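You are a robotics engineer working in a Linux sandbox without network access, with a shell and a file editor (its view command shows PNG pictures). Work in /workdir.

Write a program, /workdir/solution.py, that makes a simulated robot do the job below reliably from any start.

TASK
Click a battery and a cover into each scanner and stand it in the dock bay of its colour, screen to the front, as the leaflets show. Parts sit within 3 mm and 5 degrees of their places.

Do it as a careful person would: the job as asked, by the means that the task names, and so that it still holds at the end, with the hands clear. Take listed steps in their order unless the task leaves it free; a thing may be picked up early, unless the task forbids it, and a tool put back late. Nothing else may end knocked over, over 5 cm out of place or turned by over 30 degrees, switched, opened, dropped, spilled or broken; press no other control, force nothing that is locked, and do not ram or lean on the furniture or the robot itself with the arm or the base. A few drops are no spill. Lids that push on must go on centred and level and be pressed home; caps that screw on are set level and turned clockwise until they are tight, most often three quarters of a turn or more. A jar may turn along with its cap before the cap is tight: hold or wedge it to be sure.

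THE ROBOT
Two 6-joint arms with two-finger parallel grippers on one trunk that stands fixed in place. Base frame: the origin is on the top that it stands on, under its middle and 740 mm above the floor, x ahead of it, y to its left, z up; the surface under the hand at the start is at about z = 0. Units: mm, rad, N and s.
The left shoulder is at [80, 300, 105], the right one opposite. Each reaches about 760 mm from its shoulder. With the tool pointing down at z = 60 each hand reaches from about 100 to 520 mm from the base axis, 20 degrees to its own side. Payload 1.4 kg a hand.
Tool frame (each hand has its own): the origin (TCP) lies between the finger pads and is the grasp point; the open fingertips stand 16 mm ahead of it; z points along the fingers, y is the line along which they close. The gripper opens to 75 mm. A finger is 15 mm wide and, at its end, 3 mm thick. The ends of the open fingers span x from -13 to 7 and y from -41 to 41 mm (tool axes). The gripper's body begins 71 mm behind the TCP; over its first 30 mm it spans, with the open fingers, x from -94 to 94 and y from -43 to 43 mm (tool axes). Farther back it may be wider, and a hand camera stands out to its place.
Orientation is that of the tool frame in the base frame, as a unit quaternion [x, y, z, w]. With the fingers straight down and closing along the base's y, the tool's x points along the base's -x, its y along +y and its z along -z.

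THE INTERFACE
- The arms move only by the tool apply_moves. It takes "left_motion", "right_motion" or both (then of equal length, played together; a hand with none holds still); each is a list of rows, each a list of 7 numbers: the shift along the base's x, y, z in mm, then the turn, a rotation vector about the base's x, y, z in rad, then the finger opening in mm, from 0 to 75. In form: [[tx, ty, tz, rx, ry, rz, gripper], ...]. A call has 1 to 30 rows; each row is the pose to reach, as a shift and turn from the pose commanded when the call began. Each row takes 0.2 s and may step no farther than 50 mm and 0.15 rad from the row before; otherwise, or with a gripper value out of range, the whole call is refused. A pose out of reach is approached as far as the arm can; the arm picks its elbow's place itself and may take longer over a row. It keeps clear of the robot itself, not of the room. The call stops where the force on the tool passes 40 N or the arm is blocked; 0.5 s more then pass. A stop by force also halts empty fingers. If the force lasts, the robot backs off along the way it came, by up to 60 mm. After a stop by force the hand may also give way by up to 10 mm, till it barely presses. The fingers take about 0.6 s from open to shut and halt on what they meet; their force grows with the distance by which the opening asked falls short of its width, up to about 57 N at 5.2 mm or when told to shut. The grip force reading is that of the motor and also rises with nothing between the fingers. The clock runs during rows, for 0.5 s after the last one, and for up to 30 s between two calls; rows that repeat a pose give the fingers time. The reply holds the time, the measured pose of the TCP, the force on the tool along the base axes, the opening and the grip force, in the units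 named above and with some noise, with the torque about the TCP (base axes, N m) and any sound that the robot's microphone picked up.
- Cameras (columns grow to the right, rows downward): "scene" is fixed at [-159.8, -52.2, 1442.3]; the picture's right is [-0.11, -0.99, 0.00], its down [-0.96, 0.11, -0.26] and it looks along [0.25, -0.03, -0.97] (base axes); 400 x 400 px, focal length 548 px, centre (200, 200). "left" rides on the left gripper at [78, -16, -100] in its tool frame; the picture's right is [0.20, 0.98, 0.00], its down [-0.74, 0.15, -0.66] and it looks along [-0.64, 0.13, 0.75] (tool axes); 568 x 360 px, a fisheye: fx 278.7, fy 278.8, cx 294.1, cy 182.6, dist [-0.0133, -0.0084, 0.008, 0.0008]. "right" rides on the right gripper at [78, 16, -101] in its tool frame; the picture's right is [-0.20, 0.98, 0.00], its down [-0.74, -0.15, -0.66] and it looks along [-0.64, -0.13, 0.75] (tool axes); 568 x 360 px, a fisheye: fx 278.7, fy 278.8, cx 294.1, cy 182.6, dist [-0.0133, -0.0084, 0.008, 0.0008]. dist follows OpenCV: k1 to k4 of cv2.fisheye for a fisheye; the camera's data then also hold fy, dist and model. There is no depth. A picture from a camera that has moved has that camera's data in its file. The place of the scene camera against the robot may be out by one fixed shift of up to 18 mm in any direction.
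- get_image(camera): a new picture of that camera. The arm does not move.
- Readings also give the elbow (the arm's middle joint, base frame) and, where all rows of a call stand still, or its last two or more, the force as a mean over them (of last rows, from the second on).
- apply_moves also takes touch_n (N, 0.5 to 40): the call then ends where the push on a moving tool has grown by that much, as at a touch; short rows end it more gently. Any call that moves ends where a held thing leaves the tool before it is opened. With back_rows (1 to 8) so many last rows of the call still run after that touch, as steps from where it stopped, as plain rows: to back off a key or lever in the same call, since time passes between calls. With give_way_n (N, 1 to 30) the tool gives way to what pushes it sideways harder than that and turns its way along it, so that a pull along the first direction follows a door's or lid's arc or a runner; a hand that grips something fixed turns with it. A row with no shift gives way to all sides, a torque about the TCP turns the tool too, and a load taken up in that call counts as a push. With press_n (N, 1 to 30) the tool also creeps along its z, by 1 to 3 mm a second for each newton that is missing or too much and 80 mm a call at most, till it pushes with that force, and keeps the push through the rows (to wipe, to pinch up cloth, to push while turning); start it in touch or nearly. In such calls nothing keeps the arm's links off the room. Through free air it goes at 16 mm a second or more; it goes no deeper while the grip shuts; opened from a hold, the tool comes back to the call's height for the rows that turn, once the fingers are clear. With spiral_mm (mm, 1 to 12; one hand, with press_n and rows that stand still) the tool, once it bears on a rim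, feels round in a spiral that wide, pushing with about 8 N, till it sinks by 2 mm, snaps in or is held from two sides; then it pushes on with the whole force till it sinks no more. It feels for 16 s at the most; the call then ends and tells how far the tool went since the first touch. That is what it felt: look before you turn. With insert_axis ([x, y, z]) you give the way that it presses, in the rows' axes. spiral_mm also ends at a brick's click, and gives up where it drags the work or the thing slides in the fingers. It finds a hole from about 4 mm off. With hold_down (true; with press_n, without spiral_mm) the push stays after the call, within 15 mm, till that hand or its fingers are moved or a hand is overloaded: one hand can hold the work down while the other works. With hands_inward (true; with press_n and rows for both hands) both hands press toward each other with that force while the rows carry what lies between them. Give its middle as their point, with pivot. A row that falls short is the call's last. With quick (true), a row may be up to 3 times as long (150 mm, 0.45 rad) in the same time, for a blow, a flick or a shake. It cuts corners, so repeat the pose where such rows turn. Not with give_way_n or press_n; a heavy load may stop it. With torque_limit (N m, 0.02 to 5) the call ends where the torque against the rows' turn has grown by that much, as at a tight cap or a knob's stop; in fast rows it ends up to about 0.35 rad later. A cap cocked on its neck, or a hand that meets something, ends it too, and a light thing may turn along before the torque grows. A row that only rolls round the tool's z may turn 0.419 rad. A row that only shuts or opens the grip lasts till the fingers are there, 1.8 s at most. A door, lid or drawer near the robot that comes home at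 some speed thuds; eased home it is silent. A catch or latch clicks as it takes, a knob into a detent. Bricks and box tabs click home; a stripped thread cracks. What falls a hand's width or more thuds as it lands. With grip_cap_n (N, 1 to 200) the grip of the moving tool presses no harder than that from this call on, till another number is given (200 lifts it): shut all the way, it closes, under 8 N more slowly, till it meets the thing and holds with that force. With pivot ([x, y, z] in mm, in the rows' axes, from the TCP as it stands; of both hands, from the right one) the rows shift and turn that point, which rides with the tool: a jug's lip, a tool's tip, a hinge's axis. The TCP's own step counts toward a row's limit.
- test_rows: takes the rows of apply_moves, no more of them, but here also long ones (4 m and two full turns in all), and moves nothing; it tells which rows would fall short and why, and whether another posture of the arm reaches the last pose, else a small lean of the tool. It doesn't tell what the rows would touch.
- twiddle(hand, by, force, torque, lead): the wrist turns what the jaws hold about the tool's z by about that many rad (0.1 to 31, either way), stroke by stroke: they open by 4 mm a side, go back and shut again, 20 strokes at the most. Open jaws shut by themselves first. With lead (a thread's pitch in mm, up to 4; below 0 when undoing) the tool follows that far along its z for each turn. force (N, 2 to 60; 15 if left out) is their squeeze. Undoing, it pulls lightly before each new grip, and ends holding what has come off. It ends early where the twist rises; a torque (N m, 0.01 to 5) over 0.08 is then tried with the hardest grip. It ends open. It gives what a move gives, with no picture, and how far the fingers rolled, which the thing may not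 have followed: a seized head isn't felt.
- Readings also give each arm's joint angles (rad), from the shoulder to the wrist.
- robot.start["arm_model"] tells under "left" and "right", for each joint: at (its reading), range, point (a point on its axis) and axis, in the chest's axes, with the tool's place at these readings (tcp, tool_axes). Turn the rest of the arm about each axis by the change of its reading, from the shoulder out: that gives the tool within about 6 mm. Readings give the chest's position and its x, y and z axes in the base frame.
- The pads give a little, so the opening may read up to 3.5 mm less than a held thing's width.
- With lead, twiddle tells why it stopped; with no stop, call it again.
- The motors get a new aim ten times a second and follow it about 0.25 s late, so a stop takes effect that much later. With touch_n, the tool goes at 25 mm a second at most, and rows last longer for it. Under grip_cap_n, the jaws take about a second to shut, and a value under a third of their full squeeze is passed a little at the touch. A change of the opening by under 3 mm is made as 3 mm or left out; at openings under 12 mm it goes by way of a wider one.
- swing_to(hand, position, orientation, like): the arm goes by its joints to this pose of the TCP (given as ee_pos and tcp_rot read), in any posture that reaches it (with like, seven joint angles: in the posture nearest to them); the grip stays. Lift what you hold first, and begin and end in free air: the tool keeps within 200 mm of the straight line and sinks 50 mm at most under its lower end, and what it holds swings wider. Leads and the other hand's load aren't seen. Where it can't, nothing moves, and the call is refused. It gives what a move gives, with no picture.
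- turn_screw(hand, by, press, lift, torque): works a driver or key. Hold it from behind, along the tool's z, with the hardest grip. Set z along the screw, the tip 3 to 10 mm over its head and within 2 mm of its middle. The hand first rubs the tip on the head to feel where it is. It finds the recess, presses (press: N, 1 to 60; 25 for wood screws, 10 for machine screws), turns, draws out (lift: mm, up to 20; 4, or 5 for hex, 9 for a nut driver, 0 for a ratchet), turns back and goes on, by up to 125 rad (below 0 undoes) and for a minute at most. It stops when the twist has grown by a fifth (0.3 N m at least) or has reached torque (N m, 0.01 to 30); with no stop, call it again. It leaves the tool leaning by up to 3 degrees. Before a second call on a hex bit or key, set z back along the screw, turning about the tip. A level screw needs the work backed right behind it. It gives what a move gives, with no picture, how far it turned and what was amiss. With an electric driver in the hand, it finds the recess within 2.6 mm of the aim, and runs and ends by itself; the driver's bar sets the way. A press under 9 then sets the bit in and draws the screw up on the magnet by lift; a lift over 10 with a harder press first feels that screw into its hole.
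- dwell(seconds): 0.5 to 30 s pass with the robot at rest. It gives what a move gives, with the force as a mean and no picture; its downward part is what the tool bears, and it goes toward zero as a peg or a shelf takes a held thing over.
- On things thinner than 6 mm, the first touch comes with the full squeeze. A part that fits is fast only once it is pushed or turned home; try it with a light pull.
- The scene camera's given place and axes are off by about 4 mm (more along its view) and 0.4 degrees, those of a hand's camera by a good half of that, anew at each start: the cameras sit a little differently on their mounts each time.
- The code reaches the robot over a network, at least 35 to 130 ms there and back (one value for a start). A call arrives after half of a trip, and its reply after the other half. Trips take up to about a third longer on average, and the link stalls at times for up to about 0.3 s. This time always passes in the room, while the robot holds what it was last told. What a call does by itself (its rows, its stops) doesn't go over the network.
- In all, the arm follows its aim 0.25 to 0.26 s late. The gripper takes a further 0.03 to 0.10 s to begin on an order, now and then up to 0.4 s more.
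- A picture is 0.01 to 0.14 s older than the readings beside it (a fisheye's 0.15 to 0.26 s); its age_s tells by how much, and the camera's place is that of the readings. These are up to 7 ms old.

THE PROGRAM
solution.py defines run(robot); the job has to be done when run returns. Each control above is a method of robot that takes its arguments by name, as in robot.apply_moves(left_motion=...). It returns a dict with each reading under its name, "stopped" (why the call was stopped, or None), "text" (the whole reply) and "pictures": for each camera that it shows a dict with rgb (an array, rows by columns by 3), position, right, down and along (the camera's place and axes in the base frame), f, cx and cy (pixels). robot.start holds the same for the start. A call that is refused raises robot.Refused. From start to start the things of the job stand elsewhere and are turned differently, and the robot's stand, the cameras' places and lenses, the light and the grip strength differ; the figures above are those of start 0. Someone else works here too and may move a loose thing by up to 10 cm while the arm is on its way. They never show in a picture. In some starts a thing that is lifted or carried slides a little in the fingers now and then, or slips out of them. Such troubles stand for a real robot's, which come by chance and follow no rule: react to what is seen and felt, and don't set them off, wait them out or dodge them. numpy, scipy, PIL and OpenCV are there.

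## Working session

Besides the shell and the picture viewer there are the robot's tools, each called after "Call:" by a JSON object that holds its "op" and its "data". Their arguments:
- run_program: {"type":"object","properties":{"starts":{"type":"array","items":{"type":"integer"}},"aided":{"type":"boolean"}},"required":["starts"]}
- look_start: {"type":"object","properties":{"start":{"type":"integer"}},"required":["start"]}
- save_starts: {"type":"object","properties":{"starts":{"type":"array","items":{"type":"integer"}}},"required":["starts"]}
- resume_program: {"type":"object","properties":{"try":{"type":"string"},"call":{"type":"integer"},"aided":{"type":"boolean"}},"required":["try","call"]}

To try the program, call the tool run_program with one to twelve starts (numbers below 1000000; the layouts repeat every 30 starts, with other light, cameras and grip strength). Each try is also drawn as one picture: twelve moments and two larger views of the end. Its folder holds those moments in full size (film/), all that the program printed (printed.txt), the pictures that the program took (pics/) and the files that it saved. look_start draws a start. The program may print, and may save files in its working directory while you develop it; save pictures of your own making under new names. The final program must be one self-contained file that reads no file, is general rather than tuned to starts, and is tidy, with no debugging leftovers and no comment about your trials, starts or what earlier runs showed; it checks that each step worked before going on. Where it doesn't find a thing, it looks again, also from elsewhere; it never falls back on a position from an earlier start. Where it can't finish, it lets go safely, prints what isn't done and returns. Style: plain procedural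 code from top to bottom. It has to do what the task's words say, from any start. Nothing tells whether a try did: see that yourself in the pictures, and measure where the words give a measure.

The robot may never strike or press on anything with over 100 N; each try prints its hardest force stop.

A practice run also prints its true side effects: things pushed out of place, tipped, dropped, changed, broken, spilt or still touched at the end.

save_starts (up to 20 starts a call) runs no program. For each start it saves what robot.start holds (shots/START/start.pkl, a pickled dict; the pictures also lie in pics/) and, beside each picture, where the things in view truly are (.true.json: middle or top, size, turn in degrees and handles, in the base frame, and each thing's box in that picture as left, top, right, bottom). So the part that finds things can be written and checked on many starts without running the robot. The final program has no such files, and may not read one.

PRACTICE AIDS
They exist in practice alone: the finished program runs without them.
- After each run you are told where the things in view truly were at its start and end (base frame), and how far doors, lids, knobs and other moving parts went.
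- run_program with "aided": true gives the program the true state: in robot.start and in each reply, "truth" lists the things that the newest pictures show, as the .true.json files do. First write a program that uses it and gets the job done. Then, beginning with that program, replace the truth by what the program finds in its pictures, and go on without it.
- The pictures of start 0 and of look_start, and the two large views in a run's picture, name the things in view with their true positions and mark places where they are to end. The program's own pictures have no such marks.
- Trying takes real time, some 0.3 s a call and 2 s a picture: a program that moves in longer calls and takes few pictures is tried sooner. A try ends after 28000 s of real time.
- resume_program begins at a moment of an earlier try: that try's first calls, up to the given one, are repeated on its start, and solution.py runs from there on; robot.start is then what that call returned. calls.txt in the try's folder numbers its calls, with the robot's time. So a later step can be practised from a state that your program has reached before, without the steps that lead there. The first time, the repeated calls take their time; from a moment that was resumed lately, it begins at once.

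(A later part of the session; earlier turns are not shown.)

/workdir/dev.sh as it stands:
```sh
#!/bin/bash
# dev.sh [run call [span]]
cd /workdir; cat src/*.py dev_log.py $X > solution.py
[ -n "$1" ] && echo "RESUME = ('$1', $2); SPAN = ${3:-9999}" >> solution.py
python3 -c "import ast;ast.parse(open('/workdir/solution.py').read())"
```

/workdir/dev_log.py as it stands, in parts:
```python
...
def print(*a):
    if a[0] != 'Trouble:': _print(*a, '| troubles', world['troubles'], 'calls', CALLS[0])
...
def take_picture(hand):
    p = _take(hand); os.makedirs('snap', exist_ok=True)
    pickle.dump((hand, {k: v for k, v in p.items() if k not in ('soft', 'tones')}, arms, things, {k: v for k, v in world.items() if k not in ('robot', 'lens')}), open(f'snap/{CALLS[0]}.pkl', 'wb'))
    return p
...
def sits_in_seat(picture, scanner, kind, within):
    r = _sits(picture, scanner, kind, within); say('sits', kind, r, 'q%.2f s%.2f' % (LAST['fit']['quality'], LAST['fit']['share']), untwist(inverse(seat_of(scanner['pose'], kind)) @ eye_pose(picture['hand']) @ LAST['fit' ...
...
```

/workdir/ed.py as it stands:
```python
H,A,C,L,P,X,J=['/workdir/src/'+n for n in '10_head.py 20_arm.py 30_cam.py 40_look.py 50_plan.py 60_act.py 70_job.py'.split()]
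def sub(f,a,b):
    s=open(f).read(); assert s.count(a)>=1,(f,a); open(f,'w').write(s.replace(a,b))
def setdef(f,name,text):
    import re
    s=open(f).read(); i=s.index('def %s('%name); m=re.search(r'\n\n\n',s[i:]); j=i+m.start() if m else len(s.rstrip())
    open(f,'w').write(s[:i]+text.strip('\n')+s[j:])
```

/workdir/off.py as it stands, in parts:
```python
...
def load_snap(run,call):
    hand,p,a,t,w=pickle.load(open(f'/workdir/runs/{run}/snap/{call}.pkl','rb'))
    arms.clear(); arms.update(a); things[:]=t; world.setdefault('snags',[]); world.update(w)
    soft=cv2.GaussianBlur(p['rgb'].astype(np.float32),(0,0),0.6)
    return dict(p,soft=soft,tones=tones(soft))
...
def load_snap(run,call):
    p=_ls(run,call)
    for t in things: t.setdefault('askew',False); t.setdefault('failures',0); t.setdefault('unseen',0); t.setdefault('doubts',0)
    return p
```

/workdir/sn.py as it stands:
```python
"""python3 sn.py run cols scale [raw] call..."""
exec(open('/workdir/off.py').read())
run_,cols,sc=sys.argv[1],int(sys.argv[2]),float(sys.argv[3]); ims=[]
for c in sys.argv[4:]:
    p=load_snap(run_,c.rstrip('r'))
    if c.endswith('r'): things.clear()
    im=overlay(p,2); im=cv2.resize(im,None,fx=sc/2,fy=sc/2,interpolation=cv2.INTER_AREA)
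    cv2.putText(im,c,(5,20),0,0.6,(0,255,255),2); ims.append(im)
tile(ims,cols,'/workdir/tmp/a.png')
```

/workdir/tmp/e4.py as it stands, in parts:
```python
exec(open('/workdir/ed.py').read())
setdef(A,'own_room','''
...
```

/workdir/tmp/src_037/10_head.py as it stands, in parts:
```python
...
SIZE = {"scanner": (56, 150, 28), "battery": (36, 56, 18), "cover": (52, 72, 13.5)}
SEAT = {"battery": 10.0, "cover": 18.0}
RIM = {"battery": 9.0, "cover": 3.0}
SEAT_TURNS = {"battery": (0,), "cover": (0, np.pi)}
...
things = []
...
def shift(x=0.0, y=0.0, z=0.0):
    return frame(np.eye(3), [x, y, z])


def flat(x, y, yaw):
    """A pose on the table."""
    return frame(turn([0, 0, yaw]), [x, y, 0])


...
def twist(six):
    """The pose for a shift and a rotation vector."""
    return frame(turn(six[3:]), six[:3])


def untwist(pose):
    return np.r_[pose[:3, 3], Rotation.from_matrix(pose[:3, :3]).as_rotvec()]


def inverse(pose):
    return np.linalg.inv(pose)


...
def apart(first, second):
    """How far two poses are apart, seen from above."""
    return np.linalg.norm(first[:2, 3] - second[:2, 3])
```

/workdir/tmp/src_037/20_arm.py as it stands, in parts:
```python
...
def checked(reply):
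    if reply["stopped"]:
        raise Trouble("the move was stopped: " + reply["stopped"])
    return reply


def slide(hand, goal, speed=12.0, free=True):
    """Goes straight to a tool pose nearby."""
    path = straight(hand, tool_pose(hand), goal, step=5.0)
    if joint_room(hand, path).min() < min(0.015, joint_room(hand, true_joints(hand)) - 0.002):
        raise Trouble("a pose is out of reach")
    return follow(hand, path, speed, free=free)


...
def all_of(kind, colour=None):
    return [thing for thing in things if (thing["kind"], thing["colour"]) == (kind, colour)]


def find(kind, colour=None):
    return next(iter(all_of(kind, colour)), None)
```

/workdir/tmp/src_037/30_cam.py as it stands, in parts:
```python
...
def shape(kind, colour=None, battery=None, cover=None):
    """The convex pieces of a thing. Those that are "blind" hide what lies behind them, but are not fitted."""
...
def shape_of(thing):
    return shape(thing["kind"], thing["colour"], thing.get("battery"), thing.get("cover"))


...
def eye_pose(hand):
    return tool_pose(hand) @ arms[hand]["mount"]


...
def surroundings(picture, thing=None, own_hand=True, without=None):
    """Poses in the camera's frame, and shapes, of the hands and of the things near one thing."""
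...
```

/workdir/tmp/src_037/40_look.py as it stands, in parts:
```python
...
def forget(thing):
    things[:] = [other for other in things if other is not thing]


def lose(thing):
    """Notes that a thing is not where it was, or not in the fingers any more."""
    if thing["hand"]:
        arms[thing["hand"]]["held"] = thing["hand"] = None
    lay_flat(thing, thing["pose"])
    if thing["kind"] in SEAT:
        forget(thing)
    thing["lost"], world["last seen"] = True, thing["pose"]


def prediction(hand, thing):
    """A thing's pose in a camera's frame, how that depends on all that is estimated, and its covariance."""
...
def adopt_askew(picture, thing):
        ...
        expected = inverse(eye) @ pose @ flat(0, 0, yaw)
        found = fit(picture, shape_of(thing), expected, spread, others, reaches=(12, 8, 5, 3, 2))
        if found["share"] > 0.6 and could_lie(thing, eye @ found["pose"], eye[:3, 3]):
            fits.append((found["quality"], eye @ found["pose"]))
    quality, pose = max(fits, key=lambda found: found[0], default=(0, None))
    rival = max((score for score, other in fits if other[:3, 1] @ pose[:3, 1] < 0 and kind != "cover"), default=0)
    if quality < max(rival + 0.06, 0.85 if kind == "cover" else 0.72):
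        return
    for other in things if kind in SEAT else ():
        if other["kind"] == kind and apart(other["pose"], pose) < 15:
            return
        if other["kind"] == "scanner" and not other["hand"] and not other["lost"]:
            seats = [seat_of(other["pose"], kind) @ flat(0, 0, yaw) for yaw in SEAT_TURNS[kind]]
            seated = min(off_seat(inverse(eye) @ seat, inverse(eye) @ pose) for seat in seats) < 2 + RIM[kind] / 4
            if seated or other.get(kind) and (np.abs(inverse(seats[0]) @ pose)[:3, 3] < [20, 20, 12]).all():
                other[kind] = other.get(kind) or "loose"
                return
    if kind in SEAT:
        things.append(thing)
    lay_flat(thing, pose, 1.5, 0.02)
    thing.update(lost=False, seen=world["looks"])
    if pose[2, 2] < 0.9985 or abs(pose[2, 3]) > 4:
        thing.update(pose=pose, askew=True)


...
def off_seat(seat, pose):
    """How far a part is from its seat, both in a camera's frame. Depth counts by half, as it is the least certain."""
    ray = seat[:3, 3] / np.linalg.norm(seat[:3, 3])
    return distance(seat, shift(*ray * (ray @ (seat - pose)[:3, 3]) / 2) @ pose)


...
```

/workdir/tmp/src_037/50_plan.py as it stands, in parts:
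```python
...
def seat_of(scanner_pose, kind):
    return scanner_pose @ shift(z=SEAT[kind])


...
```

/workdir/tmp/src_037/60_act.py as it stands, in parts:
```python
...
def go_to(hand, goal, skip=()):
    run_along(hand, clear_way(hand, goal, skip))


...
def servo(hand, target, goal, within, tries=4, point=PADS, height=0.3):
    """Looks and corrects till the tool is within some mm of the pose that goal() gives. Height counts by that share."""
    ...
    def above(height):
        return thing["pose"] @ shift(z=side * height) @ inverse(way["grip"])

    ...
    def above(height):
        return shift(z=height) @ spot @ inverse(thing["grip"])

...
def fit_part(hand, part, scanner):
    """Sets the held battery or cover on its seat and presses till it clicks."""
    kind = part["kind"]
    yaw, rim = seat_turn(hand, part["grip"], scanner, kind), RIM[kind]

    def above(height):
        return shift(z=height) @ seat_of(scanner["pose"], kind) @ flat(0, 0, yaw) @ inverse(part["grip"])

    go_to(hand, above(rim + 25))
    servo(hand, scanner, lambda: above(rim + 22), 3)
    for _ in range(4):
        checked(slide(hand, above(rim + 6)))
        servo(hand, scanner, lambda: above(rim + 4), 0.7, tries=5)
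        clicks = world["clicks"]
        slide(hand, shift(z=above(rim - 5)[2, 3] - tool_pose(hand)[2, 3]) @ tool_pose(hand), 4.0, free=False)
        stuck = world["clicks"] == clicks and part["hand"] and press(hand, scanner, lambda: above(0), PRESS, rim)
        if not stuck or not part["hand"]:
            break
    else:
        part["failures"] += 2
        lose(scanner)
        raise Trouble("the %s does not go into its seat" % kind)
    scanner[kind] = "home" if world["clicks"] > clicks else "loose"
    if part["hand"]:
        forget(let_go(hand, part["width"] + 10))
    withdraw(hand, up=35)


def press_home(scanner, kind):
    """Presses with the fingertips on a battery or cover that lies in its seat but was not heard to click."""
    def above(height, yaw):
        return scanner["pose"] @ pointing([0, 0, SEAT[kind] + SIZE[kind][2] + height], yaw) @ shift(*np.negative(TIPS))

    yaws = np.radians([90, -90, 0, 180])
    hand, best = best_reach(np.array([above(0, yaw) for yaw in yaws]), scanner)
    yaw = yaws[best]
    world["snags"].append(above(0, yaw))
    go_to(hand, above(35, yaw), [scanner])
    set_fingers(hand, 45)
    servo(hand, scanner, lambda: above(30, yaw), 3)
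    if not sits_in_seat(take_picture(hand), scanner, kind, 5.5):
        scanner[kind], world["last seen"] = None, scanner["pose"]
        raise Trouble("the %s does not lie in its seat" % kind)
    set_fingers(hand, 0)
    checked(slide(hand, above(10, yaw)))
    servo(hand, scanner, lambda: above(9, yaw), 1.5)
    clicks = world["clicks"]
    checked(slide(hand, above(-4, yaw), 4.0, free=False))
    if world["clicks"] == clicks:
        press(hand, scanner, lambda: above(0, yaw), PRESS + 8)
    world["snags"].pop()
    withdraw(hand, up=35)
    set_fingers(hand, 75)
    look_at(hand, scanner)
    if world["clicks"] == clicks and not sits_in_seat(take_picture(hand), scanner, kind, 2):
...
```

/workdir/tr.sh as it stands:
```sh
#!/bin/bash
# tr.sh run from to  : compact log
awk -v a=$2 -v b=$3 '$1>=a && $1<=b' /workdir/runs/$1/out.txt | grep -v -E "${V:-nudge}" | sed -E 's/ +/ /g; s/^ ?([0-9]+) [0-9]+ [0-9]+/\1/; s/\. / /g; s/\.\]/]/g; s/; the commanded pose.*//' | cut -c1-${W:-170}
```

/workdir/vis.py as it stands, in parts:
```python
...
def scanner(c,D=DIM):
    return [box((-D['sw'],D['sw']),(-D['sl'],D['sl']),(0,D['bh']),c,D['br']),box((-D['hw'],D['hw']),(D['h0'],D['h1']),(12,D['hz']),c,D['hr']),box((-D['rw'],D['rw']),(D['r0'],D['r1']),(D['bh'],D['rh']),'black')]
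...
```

View /workdir/tmp/a.png

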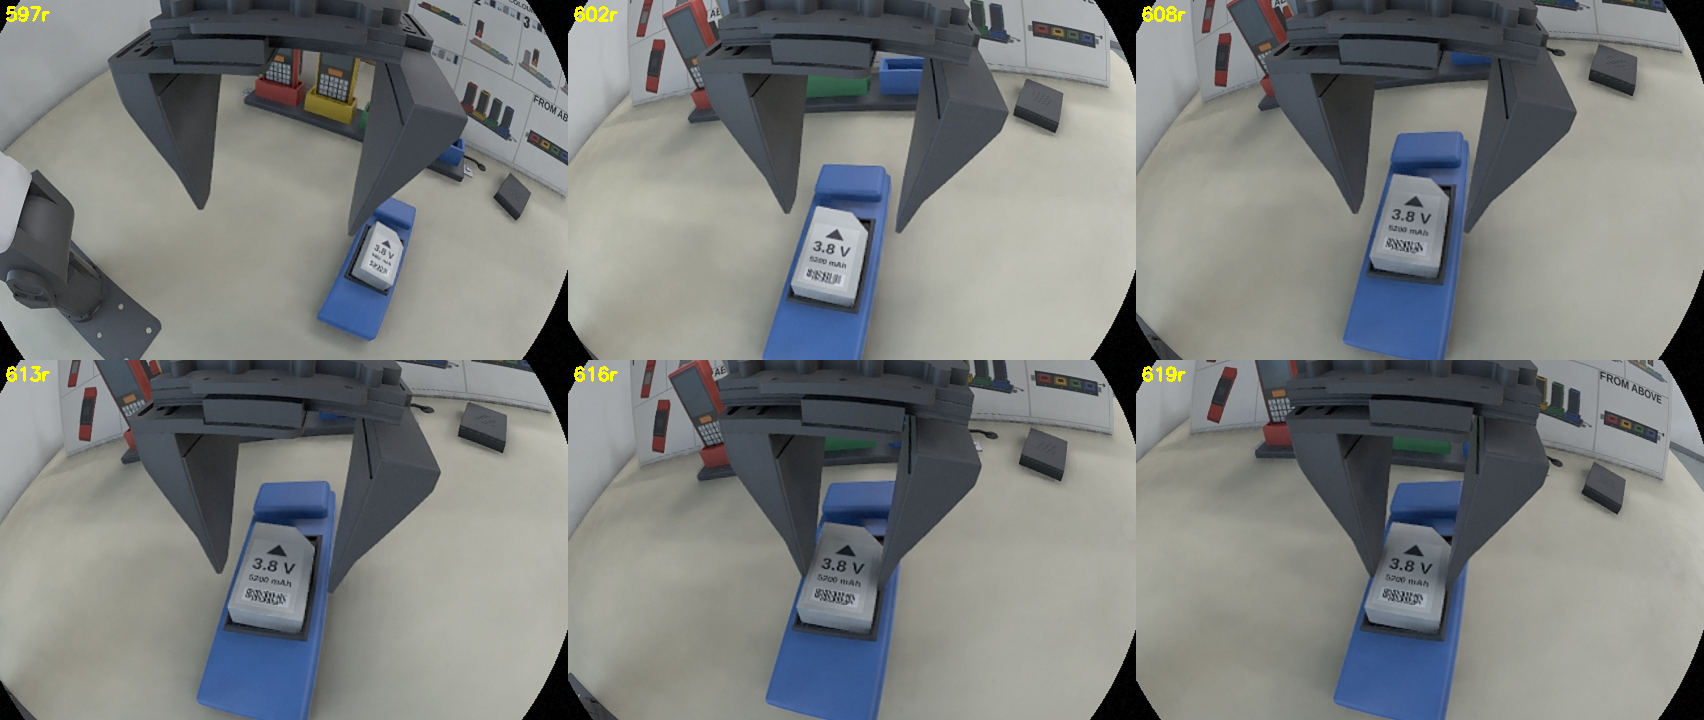

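```bash
cd /workdir && cat > tmp/e1.py <<'EOF'
exec(open('/workdir/ed.py').read())
sub(L,'''            seated = min(off_seat(inverse(eye) @ seat, inverse(eye) @ pose) for seat in seats) < 2 + RIM[kind] / 4
''','''            within = 2 + RIM[kind] * (0.25 if other.get("pressed") else 0.9)
            seated = min(off_seat(inverse(eye) @ seat, inverse(eye) @ pose) for seat in seats) < within
''')
sub(X,'''    """Presses with the fingertips on a battery or cover that lies in its seat but was not heard to click."""''',
'''    """Presses with the fingertips on a battery or cover that lies in its seat, or cocked in it, without a click."""''')
sub(X,'''    if not sits_in_seat(take_picture(hand), scanner, kind, 5.5):''','''    scanner["pressed"] = True
    if not sits_in_seat(take_picture(hand), scanner, kind, 3 + RIM[kind]):''')
sub(X,'''    checked(slide(hand, above(10, yaw)))
    servo(hand, scanner, lambda: above(9, yaw), 1.5)
''','''    checked(slide(hand, above(RIM[kind] + 6, yaw)))
    servo(hand, scanner, lambda: above(RIM[kind] + 5, yaw), 1.5)
''')
sub(X,'''    go_to(hand, above(rim + 25))
''','''    scanner["pressed"] = False
    go_to(hand, above(rim + 25))
''')
EOF
python3 tmp/e1.py && ./dev.sh 037_start128 597 60 && cat dev_log.py | tail -50; ls runs/035_start122/snap | sort -n | head -40 | tr '\n' ' '; head -3 runs/037_start128/calls.txt
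```

```text
    return 'REL %s F %s' % ((r * DEG).round(1), arms[hand]['force'])
_hold = fit_hold
def fit_hold(picture):
    t = arms[picture['hand']]['held']
    if not t: return True
    b = t['grip']; QLOG.clear(); r = _hold(picture)
    say('hold', r, *['%.2f' % f['quality'] for f in QLOG], 'gap', arms[picture['hand']]['gap'], 'change', (untwist(inverse(b) @ t['grip']) * DEG).round(1)); return r
_nudge = nudge
def nudge(hand, goal, within, point, m):
    d, c = np.linalg.norm(m * miss_of(hand, goal, point)), CALLS[0]; _nudge(hand, goal, within, point, m)
    say('nudge %.1f -> %.1f in %d' % (d, np.linalg.norm(m * miss_of(hand, goal, point)), CALLS[0] - c))
_survey = survey
def survey(picture):
    n = len(things); _survey(picture)
    say('survey', picture['hand'], n, '->', len(things), ''.join((t['colour'] or t['kind'].upper())[0] for t in things if t.get('seen') == world['looks']), 'missing', missing())
_askew = adopt_askew
def adopt_askew(picture, thing):
    _askew(picture, thing)
    if thing['askew']: say('ASKEW', thing['kind'], thing['colour'], (thing['pose'] @ shift(z=SIZE[thing['kind']][2] / 2))[:3, 3].round(), Rotation.from_matrix(thing['pose'][:3, :3]).as_euler('ZXY', True).round(), truth_line(thing['kind']))
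for _n in 'go_to park servo pick_up put_down press_home close_on let_go fit_part hand_over stand_in_dock stand_upright inspect straighten drag set_down take_up bring_to_middle fetch move lay_aside recover search'.split(): traced(_n)
traced('next_step', True)
_bay = check_bay
def check_bay(picture, scanner):
    r = _bay(picture, scanner)
    if r or LAST['fit']['quality'] > 0.4: say('BAY', scanner['colour'], r, 'q%.2f s%.2f' % (LAST['fit']['quality'], LAST['fit']['share']), (untwist(inverse(bay_pose(scanner['colour']) @ shift(*FOOT)) @ eye_pose(picture['hand']) @ LAST['fit']['pose'] @ shift(*FOOT)) * DEG).round(1), [(t['centre'][0], t.get('tilt')) for t in LAST.get('truth', []) if 'scanner' == t['name'].split()[-1] and abs(t['centre'][1] - bay_pose(scanner['colour'])[1, 3]) < 30 and t['centre'][2] > 60])
    return r
_sits = sits_in_seat
def sits_in_seat(picture, scanner, kind, within):
    r = _sits(picture, scanner, kind, within); say('sits', kind, r, 'q%.2f s%.2f' % (LAST['fit']['quality'], LAST['fit']['share']), untwist(inverse(seat_of(scanner['pose'], kind)) @ eye_pose(picture['hand']) @ LAST['fit']['pose']) * DEG); return r
_attempt = attempt
def attempt(step, *a):
    if world['troubles'] > 30 or NOW[0] > 2600 or RESUME and CALLS[0] > RESUME[1] + SPAN: raise KeyboardInterrupt
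    return _attempt(step, *a)
_run = run
RESUME = None; SPAN = 9999
def resume(robot, name, call):
    hand, p, a, t, w = pickle.load(open(f'/workdir/runs/{name}/snap/{call}.pkl', 'rb'))
    arms.update(a); things[:] = t; world.update(w); CALLS[0] = call
    for x in things:
        for k, v in dict(askew=False, failures=0, unseen=0, lean=0.0, doubts=0).items(): x.setdefault(k, v)
        if x['hand']: x.setdefault('taken as', x['grip'])
    world.update(robot=robot, lens={h: p for h in HANDS}, troubles=0)
    if 'experiment' in globals(): return experiment(hand)
    if arms[hand]['held']: fit_hold(take_picture(hand))
    work()
def run(robot):
    try: resume(Spy(robot), *RESUME) if RESUME else _run(Spy(robot))
    except KeyboardInterrupt: _print('DEV ABORT')
    except Exception: traceback.print_exc(file=OUT); _print('CRASH')
    say('END', truth_line())
3.pkl 6.pkl 9.pkl 12.pkl 15.pkl 18.pkl 21.pkl 25.pkl 26.pkl 28.pkl 31.pkl 39.pkl 43.pkl 44.pkl 47.pkl 49.pkl 52.pkl 55.pkl 57.pkl 64.pkl 66.pkl 75.pkl 78.pkl 82.pkl 83.pkl 85.pkl 88.pkl 95.pkl 97.pkl 100.pkl 103.pkl 106.pkl 108.pkl 114.pkl 119.pkl 122.pkl 125.pkl 128.pkl 131.pkl 134.pkl 1 0.8 s test_rows
2 2.8 s apply_moves
3 2.9 s get_image
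```

Call:
{"op": "resume_program", "data": {"try": "037_start128", "call": 597, "aided": true}}

```text
start 128: the program ran to its end; ended at 793 s after 82 calls; force stops 0; side effects: none; picture: runs/038_start128/film.png
truly, at the start (base frame, mm): parcel scanner middle [316.0, 185.0, 14.0], turned -78.0 degrees; parcel scanner middle [281.0, -21.0, 14.0], turned -92.0 degrees; parcel scanner middle [270.0, 300.0, 14.0], turned -76.0 degrees; parcel scanner middle [245.0, 67.0, 14.0], turned -90.0 degrees; scanner battery middle [267.0, 392.0, 9.0], turned -133.0 degrees; battery cover middle [108.0, 24.0, 7.0], turned -92.0 degrees; scanner battery middle [201.0, 481.0, 9.0], turned -97.0 degrees; battery cover middle [228.0, -174.0, 7.0], turned -80.0 degrees; scanner battery middle [433.0, 374.0, 9.0], turned -81.0 degrees; battery cover middle [335.0, -102.0, 7.0], turned -94.0 degrees; scanner battery middle [309.0, 482.0, 9.0], turned 98.0 degrees; battery cover middle [441.0, -144.0, 7.0], turned -120.0 degrees; leaflet middle [610.0, 390.0, 133.0], turned -91.0 degrees; leaflet middle [614.0, -102.0, 133.0], turned -90.0 degrees; trial parcel middle [805.0, -367.0, 80.0], turned 84.0 degrees; trial parcel middle [805.0, -362.0, 30.0], turned 95.0 degrees
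truly, at the end (base frame, mm): parcel scanner middle [461.0, 269.0, 87.0], turned 90.0 degrees; parcel scanner middle [461.0, 181.0, 87.0], turned 90.0 degrees; parcel scanner middle [460.0, 95.0, 87.0], turned 90.0 degrees; parcel scanner middle [236.0, 68.0, 14.0], turned -96.0 degrees; battery cover middle [471.0, 95.0, 87.0], turned 90.0 degrees; scanner battery middle [236.0, 68.0, 19.0], turned -96.0 degrees; battery cover middle [472.0, 269.0, 87.0], turned 90.0 degrees; battery cover middle [288.0, -209.0, 7.0], turned 84.0 degrees; leaflet middle [614.0, -102.0, 133.0], turned -90.0 degrees; leaflet middle [610.0, 390.0, 133.0], turned -91.0 degrees
DEV ABORT
```

```bash
cd /workdir && ./tr.sh 038_start128 590 700 | cut -c1-200; ./dev.sh 035_start122 78 50
```

```text
597 search fn [245 69 0]
600 ASKEW battery None [247 54 26] [-91 -3 9] b(466,181,87 91/90) c(471,95,87 90/90) b(466,269,87 92/90) c(472,181,87 90/90) b(245,53,25 -91/12) c(472,269,87 90/90) b(466
600 survey left 6 -> 7 DCB missing 0
600 take_up battery[247 55]
600 pick_up left battery[247 55] way0.0
600 go_to left [249 44 88]
604 survey left 7 -> 7 bB missing 0
604 servo left battery[243 55] fn 3
605 look battery[243 55] q0.95 s1.00 change [-0.1 -0.2 0.1 -0.1 0.1 0 ] 
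607 look battery[242 55] q0.97 s1.00 change [-0.2 -0.8 0.7 -0.2 0.2 -0.1] 
609 servo left battery[242 55] fn 1.5
610 look battery[243 54] q0.94 s1.00 change [ 1 0.8 -0 0.4 -0.1 -0.1] 
614 look battery[243 54] q0.96 s1.00 change [-0.2 0.1 0.5 0.1 -0.1 -0 ] 
615 servo left battery[243 54] fn 1.5
616 look battery[244 54] q0.95 s1.00 change [ 0.5 0.3 0.4 0.3 -0.5 -0.1] 
619 look battery[243 54] q0.96 s1.00 change [-0.4 -0.1 -1 -0.2 0.9 0.3] 
619 close_on left battery[243 54] 36
622 hold True 0.87 0.82 gap 34.8 change [ 0.3 -0.1 0 0.1 -0 0.1]
622 fit_part left battery[246 51] bluescanner[245 56]
622 go_to left [243 56 75]
624 STOP stopped in row 5 (left hand): the held thing left the tool
624 TROUBLE the move was stopped: the battery slipped out of the fingers
624 truth s(461,269,87 90/90) s(461,181,87 90/90) s(460,95,87 90/90) s(236,68,14 -96/0) b(466,181,87 91/90) c(471,95,87 90/90) b(466,269,87 92/90) c(472,181,87 90/90) b(2
624 recover
626 search fn [242 57 0]
630 survey left 6 -> 6 DCb missing 0
630 press_home bluescanner[239 69] battery
630 go_to left [239 69 79] [.]
633 servo left bluescanner[239 69] fn 3
634 look bluescanner[238 68] q0.94 s0.75 change [ 1.4 -0.9 0.9 -0.1 -0.2 0.1] 
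635 sits battery True q0.70 s1.00 [ 0.87 2.42 1.8 -1.5 3.14 -0.17]
637 servo left bluescanner[238 68] fn 1.5
638 look bluescanner[238 68] q0.90 s0.72 change [ 1.9 -0.2 1.2 0.1 -0.3 -0.2] 
640 look bluescanner[238 68] q0.90 s0.74 change [ 0.3 -0.3 0.1 -0 -0 -0 ] 
642 look bluescanner[238 68] q0.91 s0.73 change [ 0.5 -0.7 0 -0.1 -0 -0 ] 
644 look bluescanner[238 68] q0.89 s0.73 change [ 0.2 -0.1 -0.1 -0 -0 -0 ] 
646 look bluescanner[238 68] q1.00 s0.71 change [-0.1 -0.1 -0.4 -0 0 -0 ] 
648 look bluescanner[238 67] q1.00 s0.71 change [-0 -0.3 -0.6 -0.1 0 -0 ] 
650 look bluescanner[237 68] q1.00 s0.71 change [-0.4 -0.9 -0.9 -0.2 0.1 -0 ] 
651 SOUND heard: snap
655 look bluescanner[237 67] q1.00 s0.86 change [ 0.9 -1.2 1.3 -0.1 -0.2 -0 ] 
655 fetch cover bluescanner[237 67]
655 move cover[ 444 -143] arr arr
655 pick_up right cover[ 444 -143] way1.7
655 go_to right [ 425 -132 63]
655 park left
662 survey right 6 -> 6 DC missing 0
662 servo right cover[ 444 -143] fn 3
663 look cover[ 444 -143] q1.00 s1.00 change [ 0 -0.2 0 -0 0 -0 ] 
665 servo right cover[ 444 -143] fn 1.5
666 look cover[ 444 -143] q1.00 s1.00 change [-0.1 0.1 -0.2 0 0 -0.1] 
666 close_on right cover[ 444 -143] 52
669 hold True 1.00 gap 51.6 change [-0.1 0.2 0.1 -0 0 0.1]
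669 put_down right [ 290 -210 0]
669 go_to right [ 311 -212 57] [.]
673 hold True 1.00 gap 51.6 change [ 0 0.1 -0.1 0 0 -0 ]
673 survey right 6 -> 6 missing 0
675 let_go right 66
679 look cover[ 289 -211] q1.00 s1.00 change [ 1 -1 1 -0 -0 0.1] 
679 END s(461,269,87 90/90) s(461,181,87 90/90) s(460,95,87 90/90) s(236,68,14 -96/0) b(466,181,87 91/90) c(471,95,87 90/90) b(466,269,87 92/90) c(472,181,87 90/90) b(236
```

```bash
cd /workdir && grep -n -A4 "^def all_of\|^def find" src/*.py && cat > tmp/e2.py <<'EOF'
exec(open('/workdir/ed.py').read())
s=open(L).read()
i=s.index('    for other in things if kind in SEAT else ():\n'); j=s.index('    if kind in SEAT:\n        things.append(thing)')
s=s[:i]+'''    if kind in SEAT:
        if any(apart(other["pose"], pose) < 15 for other in all_of(kind)) or joins_scanner(eye, kind, pose):
            return
        things.append(thing)'''+s[j+len('    if kind in SEAT:\n        things.append(thing)'):]
s=s.replace('''def adopt_askew(''','''def joins_scanner(eye, kind, pose):
    """Whether a part at this pose lies in a scanner's seat, and notes that. Till it is pressed, it may lie cocked."""
    for scanner in things:
        if scanner["kind"] == "scanner" and not scanner["hand"] and not scanner["lost"]:
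            seats = [seat_of(scanner["pose"], kind) @ flat(0, 0, yaw) for yaw in SEAT_TURNS[kind]]
            within = 2 + RIM[kind] * (0.25 if scanner.get("pressed") else 0.9)
            seated = min(off_seat(inverse(eye) @ seat, inverse(eye) @ pose) for seat in seats) < within
            if seated or scanner.get(kind) and (np.abs(inverse(seats[0]) @ pose)[:3, 3] < [20, 20, 12]).all():
                scanner[kind] = scanner.get(kind) or "loose"
                return True
    return False


def adopt_askew(''')
open(L,'w').write(s)
sub(L,'''                    lose(thing)
    for thing in [thing for thing in things if thing["lost"]]:''','''                    lose(thing)
            elif kind in SEAT and thing["askew"] and joins_scanner(eye_pose(hand), kind, thing["pose"]):
                forget(thing)
    for thing in [thing for thing in things if thing["lost"]]:''')
EOF
python3 tmp/e2.py && sed -n '/^def joins_scanner/,/^def recheck/p' src/40_look.py && ./dev.sh 037_start128 597 40
```

```text
src/20_arm.py:485:def all_of(kind, colour=None):
src/20_arm.py-486-    return [thing for thing in things if (thing["kind"], thing["colour"]) == (kind, colour)]
src/20_arm.py-487-
src/20_arm.py-488-
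src/20_arm.py:489:def find(kind, colour=None):
src/20_arm.py-490-    return next(iter(all_of(kind, colour)), None)
src/20_arm.py-491-
src/20_arm.py-492-
def joins_scanner(eye, kind, pose):
    """Whether a part at this pose lies in a scanner's seat, and notes that. Till it is pressed, it may lie cocked."""
    for scanner in things:
        if scanner["kind"] == "scanner" and not scanner["hand"] and not scanner["lost"]:
            seats = [seat_of(scanner["pose"], kind) @ flat(0, 0, yaw) for yaw in SEAT_TURNS[kind]]
            within = 2 + RIM[kind] * (0.25 if scanner.get("pressed") else 0.9)
            seated = min(off_seat(inverse(eye) @ seat, inverse(eye) @ pose) for seat in seats) < within
            if seated or scanner.get(kind) and (np.abs(inverse(seats[0]) @ pose)[:3, 3] < [20, 20, 12]).all():
                scanner[kind] = scanner.get(kind) or "loose"
                return True
    return False


def adopt_askew(picture, thing):
    """Looks for a thing that has fallen and lies on something, on its side or on its back."""
    kind, eye, fits = thing["kind"], eye_pose(picture["hand"]), []
    spread = np.diag(np.square([8, 8, 8, 0.2, 0.2, 0.2]))
    for pose, yaw in product(rough_poses(picture, thing), (0,) if kind == "cover" else (0, np.pi)):
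        others = surroundings(picture, dict(thing, pose=pose), without=thing)
        expected = inverse(eye) @ pose @ flat(0, 0, yaw)
        found = fit(picture, shape_of(thing), expected, spread, others, reaches=(12, 8, 5, 3, 2))
        if found["share"] > 0.6 and could_lie(thing, eye @ found["pose"], eye[:3, 3]):
            fits.append((found["quality"], eye @ found["pose"]))
    quality, pose = max(fits, key=lambda found: found[0], default=(0, None))
    rival = max((score for score, other in fits if other[:3, 1] @ pose[:3, 1] < 0 and kind != "cover"), default=0)
    if quality < max(rival + 0.06, 0.85 if kind == "cover" else 0.72):
        return
    if kind in SEAT:
        if any(apart(other["pose"], pose) < 15 for other in all_of(kind)) or joins_scanner(eye, kind, pose):
            return
        things.append(thing)
    lay_flat(thing, pose, 1.5, 0.02)
    thing.update(lost=False, seen=world["looks"])
    if pose[2, 2] < 0.9985 or abs(pose[2, 3]) > 4:
        thing.update(pose=pose, askew=True)


def recheck(picture, thing):
```

Call:
{"op": "resume_program", "data": {"try": "037_start128", "call": 597, "aided": true}}

```text
start 128: the program ran to its end; ended at 770 s after 55 calls; force stops 1, the hardest at 40 N; side effects: none; picture: runs/039_start128/film.png
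truly, at the start (base frame, mm): parcel scanner middle [316.0, 185.0, 14.0], turned -78.0 degrees; parcel scanner middle [281.0, -21.0, 14.0], turned -92.0 degrees; parcel scanner middle [270.0, 300.0, 14.0], turned -76.0 degrees; parcel scanner middle [245.0, 67.0, 14.0], turned -90.0 degrees; scanner battery middle [267.0, 392.0, 9.0], turned -133.0 degrees; battery cover middle [108.0, 24.0, 7.0], turned -92.0 degrees; scanner battery middle [201.0, 481.0, 9.0], turned -97.0 degrees; battery cover middle [228.0, -174.0, 7.0], turned -80.0 degrees; scanner battery middle [433.0, 374.0, 9.0], turned -81.0 degrees; battery cover middle [335.0, -102.0, 7.0], turned -94.0 degrees; scanner battery middle [309.0, 482.0, 9.0], turned 98.0 degrees; battery cover middle [441.0, -144.0, 7.0], turned -120.0 degrees; leaflet middle [610.0, 390.0, 133.0], turned -91.0 degrees; leaflet middle [614.0, -102.0, 133.0], turned -90.0 degrees; trial parcel middle [805.0, -367.0, 80.0], turned 84.0 degrees; trial parcel middle [805.0, -362.0, 30.0], turned 95.0 degrees
truly, at the end (base frame, mm): parcel scanner middle [461.0, 269.0, 87.0], turned 90.0 degrees; parcel scanner middle [461.0, 181.0, 87.0], turned 90.0 degrees; parcel scanner middle [460.0, 95.0, 87.0], turned 90.0 degrees; parcel scanner middle [246.0, 53.0, 14.0], turned -91.0 degrees; battery cover middle [471.0, 95.0, 87.0], turned 90.0 degrees; scanner battery middle [246.0, 53.0, 19.0], turned -91.0 degrees; battery cover middle [472.0, 269.0, 87.0], turned 90.0 degrees; battery cover middle [288.0, -209.0, 7.0], turned 89.0 degrees; leaflet middle [614.0, -102.0, 133.0], turned -90.0 degrees; leaflet middle [610.0, 390.0, 133.0], turned -91.0 degrees
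DEV ABORT
```

```bash
cd /workdir && ./tr.sh 039_start128 590 632 | cut -c1-150; ./dev.sh 035_start122 78 40
```

```text
597 search fn [245 69 0]
600 ASKEW battery None [247 54 27] [-91 -4 9] c(471,95,87 90/90) c(472,181,87 90/90) b(245,53,25 -91/12) c(472,269,87 90/90) c(441,-144,7 -120/0)
600 survey left 6 -> 7 DCB missing 0
600 take_up battery[246 55]
600 pick_up left battery[246 55] way0.0
600 go_to left [249 44 89]
604 survey left 7 -> 6 b missing 0
604 TROUBLE the battery is not where it was
604 truth s(461,269,87 90/90) s(461,181,87 90/90) s(460,95,87 90/90) s(245,55,14 -91/0) c(471,95,87 90/90) c(472,181,87 90/90) b(245,53,25 -91/12) c(4
604 recover
606 press_home bluescanner[245 56] battery
606 go_to right [245 56 80] [.]
606 park left
612 servo right bluescanner[245 56] fn 3
613 look bluescanner[246 54] q0.88 s0.81 change [0.5 1.4 2.2 0.2 0.2 0.4] 
615 look bluescanner[246 54] q0.90 s0.80 change [-0.4 0.6 0.9 0.1 0.2 -0.1] 
616 sits battery True q0.77 s1.00 [ 2.08 -0.3 5.49 -2.82 3.41 1 ]
618 servo right bluescanner[246 54] fn 1.5
619 look bluescanner[246 54] q0.87 s0.79 change [-0.3 1.1 1.1 0.1 0.2 -0.1] 
621 look bluescanner[246 54] q0.84 s0.75 change [-0 0.4 -0.3 -0 -0 0 ] 
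623 look bluescanner[246 54] q0.98 s0.74 change [-0.1 -0.2 -0.2 -0.1 -0 -0 ] 
625 look bluescanner[246 54] q0.98 s0.74 change [ 0.4 -0.3 -0.7 -0.1 -0.1 -0 ] 
626 STOP stopped in row 4 (right hand): the force on the tool passed its limit at 40 N (the readings are from after the stop)
626 SOUND heard: snap
629 look bluescanner[247 53] q1.00 s0.89 change [ 1.4 2.3 3.1 0.3 0.2 -0.1] 
629 fetch cover bluescanner[247 53]
629 move cover[ 444 -143] arr arr
629 pick_up right cover[ 444 -143] way1.7
629 go_to right [ 425 -132 63]
```

Call:
{"op": "resume_program", "data": {"try": "035_start122", "call": 78, "aided": true}}

```text
start 122: the program ran to its end; ended at 168 s after 47 calls; force stops 0; side effects: none; picture: runs/040_start122/film.png
truly, at the start (base frame, mm): parcel scanner middle [261.0, -62.0, 14.0], turned -86.0 degrees; parcel scanner middle [322.0, -273.0, 14.0], turned -96.0 degrees; parcel scanner middle [274.0, 42.0, 14.0], turned -82.0 degrees; parcel scanner middle [318.0, -186.0, 14.0], turned -90.0 degrees; scanner battery middle [228.0, 131.0, 9.0], turned -49.0 degrees; battery cover middle [161.0, -327.0, 7.0], turned -95.0 degrees; scanner battery middle [183.0, 226.0, 9.0], turned -116.0 degrees; battery cover middle [151.0, -419.0, 7.0], turned -121.0 degrees; scanner battery middle [455.0, 185.0, 9.0], turned -86.0 degrees; battery cover middle [266.0, -356.0, 7.0], turned -80.0 degrees; scanner battery middle [445.0, 247.0, 9.0], turned -110.0 degrees; battery cover middle [348.0, -465.0, 7.0], turned -31.0 degrees; leaflet middle [604.0, -347.0, 133.0], turned -90.0 degrees; leaflet middle [603.0, 118.0, 133.0], turned -89.0 degrees; trial parcel middle [795.0, -452.0, 23.0], turned 83.0 degrees
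truly, at the end (base frame, mm): parcel scanner middle [259.0, -51.0, 14.0], turned -87.0 degrees; parcel scanner middle [322.0, -273.0, 14.0], turned -96.0 degrees; parcel scanner middle [274.0, 42.0, 14.0], turned -82.0 degrees; parcel scanner middle [318.0, -186.0, 14.0], turned -90.0 degrees; scanner battery middle [259.0, -49.0, 26.0], turned -87.0 degrees; battery cover middle [161.0, -327.0, 7.0], turned -95.0 degrees; scanner battery middle [183.0, 226.0, 9.0], turned -116.0 degrees; battery cover middle [151.0, -419.0, 7.0], turned -121.0 degrees; scanner battery middle [455.0, 185.0, 9.0], turned -86.0 degrees; battery cover middle [266.0, -356.0, 7.0], turned -80.0 degrees; battery cover middle [348.0, -465.0, 7.0], turned -31.0 degrees; leaflet middle [603.0, 118.0, 133.0], turned -89.0 degrees; leaflet middle [604.0, -347.0, 133.0], turned -90.0 degrees
DEV ABORT
```

```bash
cd /workdir && ./tr.sh 040_start122 70 125 | cut -c1-150
```

```text
78 search fn [262 -65 0]
81 survey left 12 -> 12 DrbB missing 1
81 park left
86 survey right 12 -> 12 Drg missing 1
89 survey right 12 -> 12 BrgB missing 1
92 survey right 12 -> 12 DrgbC missing 1
95 survey right 12 -> 12 DrgB missing 1
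98 ASKEW battery None [263 -48 22] [-88 6 12] b(259,-49,26 -87/12) c(161,-327,7 -95/0) b(183,226,9 -116/0) c(151,-419,7 -121/0) b(455,185,9 -86/0) c(2
98 survey right 12 -> 13 DrgbyBB missing 0
98 take_up battery[264 -47]
98 pick_up left battery[264 -47] way2.0
98 go_to left [257 -58 84]
98 park right
104 survey left 13 -> 13 Drby missing 0
104 servo left battery[264 -47] fn 3
105 look battery[264 -47] q0.51 s1.00 change [-0 0 -0 -0 0 0] 
107 look battery[264 -47] q0.51 s1.00 change [ 0 0 -0 -0 0 -0] 
108 survey left 13 -> 13 Drby missing 0
108 TROUBLE the battery is not where it was
108 truth s(259,-51,14 -87/0) s(322,-273,14 -96/0) s(274,42,14 -82/0) s(318,-186,14 -90/0) b(259,-49,26 -87/12) c(161,-327,7 -95/0) b(183,226,9 -116/0
108 recover
110 search fn [264 -47 0]
110 park left
115 survey right 12 -> 12 DrgBB missing 1
118 survey right 12 -> 12 DrgbyB missing 0
118 press_home redscanner[262 -53] battery
118 go_to right [262 -53 79] [.]
121 servo right redscanner[262 -53] fn 3
122 look redscanner[261 -53] q1.00 s0.92 change [-2.7 -1.7 2.6 0 0.5 0.1] 
123 sits battery False q0.22 s0.96 [ 1.54 -0.17 -0.58 0.32 1.91 -0.1 ]
123 TROUBLE the battery does not lie in its seat
123 truth s(259,-51,14 -87/0) s(322,-273,14 -96/0) s(274,42,14 -82/0) s(318,-186,14 -90/0) b(259,-49,26 -87/12) c(161,-327,7 -95/0) b(183,226,9 -116/0
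123 recover
125 END s(259,-51,14 -87/0) s(322,-273,14 -96/0) s(274,42,14 -82/0) s(318,-186,14 -90/0) b(259,-49,26 -87/12) c(161,-327,7 -95/0) b(183,226,9 -116/0) 
```

```bash
cd /workdir && cat > tmp/e3.py <<'EOF'
exec(open('/workdir/ed.py').read())
setdef(L,'sits_in_seat','''
def sits_in_seat(picture, scanner, kind, within):
    """Whether a picture shows a battery or cover within so many mm of its seat, level or cocked."""
    part = dict(scanner, kind=kind, colour=None, pose=seat_of(scanner["pose"], kind))
    expected, _, spread = prediction(picture["hand"], part)
    spread += np.diag(np.square([1.5, 1.5, 2, 0.05, 0.05, 0.03]))
    bare = expected @ shift(z=-SEAT[kind]), shape("scanner", scanner["colour"])
    others = surroundings(picture, part, without=scanner) + [bare]
    for height, pitch, roll in ((0, 0, 0), (0.6, 0, 1), (0.6, 0, -1), (0.6, 1, 0), (0.6, -1, 0), (1, 0, 0)):
        cocked = twist(RIM[kind] * np.array([0, 0, height, pitch / SIZE[kind][1], roll / SIZE[kind][0], 0]))
        found = fit(picture, shape_of(part), expected @ cocked, spread, others)
        if found["quality"] > 0.6 and off_seat(expected, found["pose"]) < within:
            return True
    return False
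''')
EOF
python3 tmp/e3.py; cat > tmp/t1.py <<'EOF'
exec(open('/workdir/off.py').read())
_fit=fit
def fit(*a,**k):
    f=_fit(*a,**k); print('   q%.2f s%.2f'%(f['quality'],f['share']), (untwist(inverse(seat_of(t['pose'],'battery'))@eye_pose(p['hand'])@f['pose'])*[1,1,1,57,57,57]).round(1)); return f
for run,c,col in (('040_start122',123,'red'),('039_start128',616,'blue'),('039_start128',629,'blue'),('038_start128',635,'blue')):
    p=load_snap(run,c); t=find('scanner',col); t['battery']='loose'
    print(run,c, sits_in_seat(p,t,'battery',12), sits_in_seat(p,t,'battery',2))
EOF
python3 tmp/t1.py; python3 sn.py 040_start122 3 1 105r 123r 123
```

```text
   q0.22 s0.96 [ 1.5 -0.2 -0.6  0.3  1.9 -0.1]
   q0.36 s0.90 [-0.6 -0.3  5.9  0.3 13.5 -0.1]
   q0.92 s0.85 [  0.4  -0.    7.4   0.7 -11.2  -0.4]
   q0.22 s0.96 [ 1.5 -0.2 -0.6  0.3  1.9 -0.1]
   q0.36 s0.90 [-0.6 -0.3  5.9  0.3 13.5 -0.1]
   q0.92 s0.85 [  0.4  -0.    7.4   0.7 -11.2  -0.4]
   q0.52 s0.88 [-0.2  0.9  7.3  4.2  0.3 -2.1]
   q0.51 s0.88 [-0.3 -1.6  7.3 -4.8 -0.2  0.4]
   q0.55 s0.86 [ 0.8 -0.1  8.7  0.4  0.1 -0.1]
040_start122 123 True False
   q0.77 s1.00 [ 2.1 -0.3  5.5 -2.8  3.4  1. ]
   q0.77 s1.00 [ 2.1 -0.3  5.5 -2.8  3.4  1. ]
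   q0.92 s1.00 [ 0.1  1.3  8.  -1.7 11.4  0.3]
   q0.31 s1.00 [  1.4  -0.4   4.8   0.3 -14.4   0.2]
   q0.52 s1.00 [ 2.5 -0.   6.1  7.8  2.5  0.8]
   q0.70 s1.00 [ 2.3 -0.2  6.8 -7.1  2.7  1.1]
   q0.81 s1.00 [ 1.9  1.   7.5 -2.1  4.5  0.4]
039_start128 616 True False
   q1.00 s1.00 [1.3 2.9 4.3 0.5 1.1 0.2]
   q1.00 s1.00 [1.3 2.9 4.3 0.5 1.1 0.2]
   q0.83 s1.00 [-1.4  3.5  6.3  0.2 11.6  0.1]
   q0.90 s1.00 [ 3.8  3.5  5.8  0.8 -6.9  1. ]
   q0.98 s1.00 [ 1.7  4.3  6.1  2.3  0.6 -0.2]
   q0.97 s1.00 [ 1.2  2.5  4.1 -0.7  1.4  0.5]
   q0.98 s1.00 [ 1.7  4.1  6.   1.8  0.4 -0.1]
039_start128 629 True False
   q0.70 s1.00 [ 0.9  2.4  1.8 -1.5  3.1 -0.2]
   q0.70 s1.00 [ 0.9  2.4  1.8 -1.5  3.1 -0.2]
   q0.97 s1.00 [-0.1 -0.8  6.9 -4.5 10.8  0.4]
   q0.37 s1.00 [  1.2   1.3   5.5  -0.5 -14.5  -0.1]
   q0.38 s1.00 [ 2.  -0.5  6.  10.1  2.3 -1.9]
   q0.88 s1.00 [ 1.7 -1.   6.5 -5.4  4.   0.6]
   q0.94 s1.00 [ 1.7 -0.6  6.9 -3.8  4.3  0.3]
038_start128 635 True False
```

View /workdir/tmp/a.png

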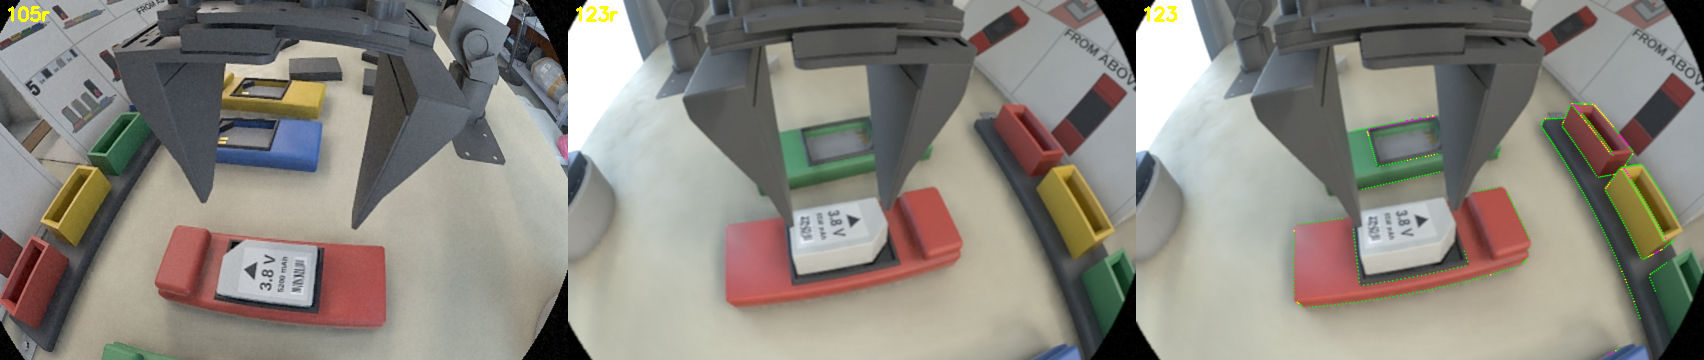

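```bash
cd /workdir && ./dev.sh 035_start122 78 62
```

```text
(no output)
```

Call:
{"op": "resume_program", "data": {"try": "035_start122", "call": 78, "aided": true}}

```text
start 122: the program ran to its end; ended at 162 s after 64 calls; force stops 0; side effects: none; picture: runs/041_start122/film.png
truly, at the start (base frame, mm): parcel scanner middle [261.0, -62.0, 14.0], turned -86.0 degrees; parcel scanner middle [322.0, -273.0, 14.0], turned -96.0 degrees; parcel scanner middle [274.0, 42.0, 14.0], turned -82.0 degrees; parcel scanner middle [318.0, -186.0, 14.0], turned -90.0 degrees; scanner battery middle [228.0, 131.0, 9.0], turned -49.0 degrees; battery cover middle [161.0, -327.0, 7.0], turned -95.0 degrees; scanner battery middle [183.0, 226.0, 9.0], turned -116.0 degrees; battery cover middle [151.0, -419.0, 7.0], turned -121.0 degrees; scanner battery middle [455.0, 185.0, 9.0], turned -86.0 degrees; battery cover middle [266.0, -356.0, 7.0], turned -80.0 degrees; scanner battery middle [445.0, 247.0, 9.0], turned -110.0 degrees; battery cover middle [348.0, -465.0, 7.0], turned -31.0 degrees; leaflet middle [604.0, -347.0, 133.0], turned -90.0 degrees; leaflet middle [603.0, 118.0, 133.0], turned -89.0 degrees; trial parcel middle [795.0, -452.0, 23.0], turned 83.0 degrees
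truly, at the end (base frame, mm): parcel scanner middle [259.0, -52.0, 14.0], turned -87.0 degrees; parcel scanner middle [322.0, -273.0, 14.0], turned -96.0 degrees; parcel scanner middle [274.0, 42.0, 14.0], turned -82.0 degrees; parcel scanner middle [318.0, -186.0, 14.0], turned -90.0 degrees; scanner battery middle [259.0, -52.0, 19.0], turned -87.0 degrees; battery cover middle [161.0, -327.0, 7.0], turned -95.0 degrees; scanner battery middle [183.0, 226.0, 9.0], turned -116.0 degrees; battery cover middle [151.0, -419.0, 7.0], turned -121.0 degrees; scanner battery middle [455.0, 185.0, 9.0], turned -86.0 degrees; battery cover middle [266.0, -356.0, 7.0], turned -80.0 degrees; scanner battery middle [445.0, 247.0, 9.0], turned -110.0 degrees; battery cover middle [259.0, -52.0, 25.0], turned 94.0 degrees; leaflet middle [603.0, 118.0, 133.0], turned -89.0 degrees; leaflet middle [604.0, -347.0, 133.0], turned -90.0 degrees
DEV ABORT
```

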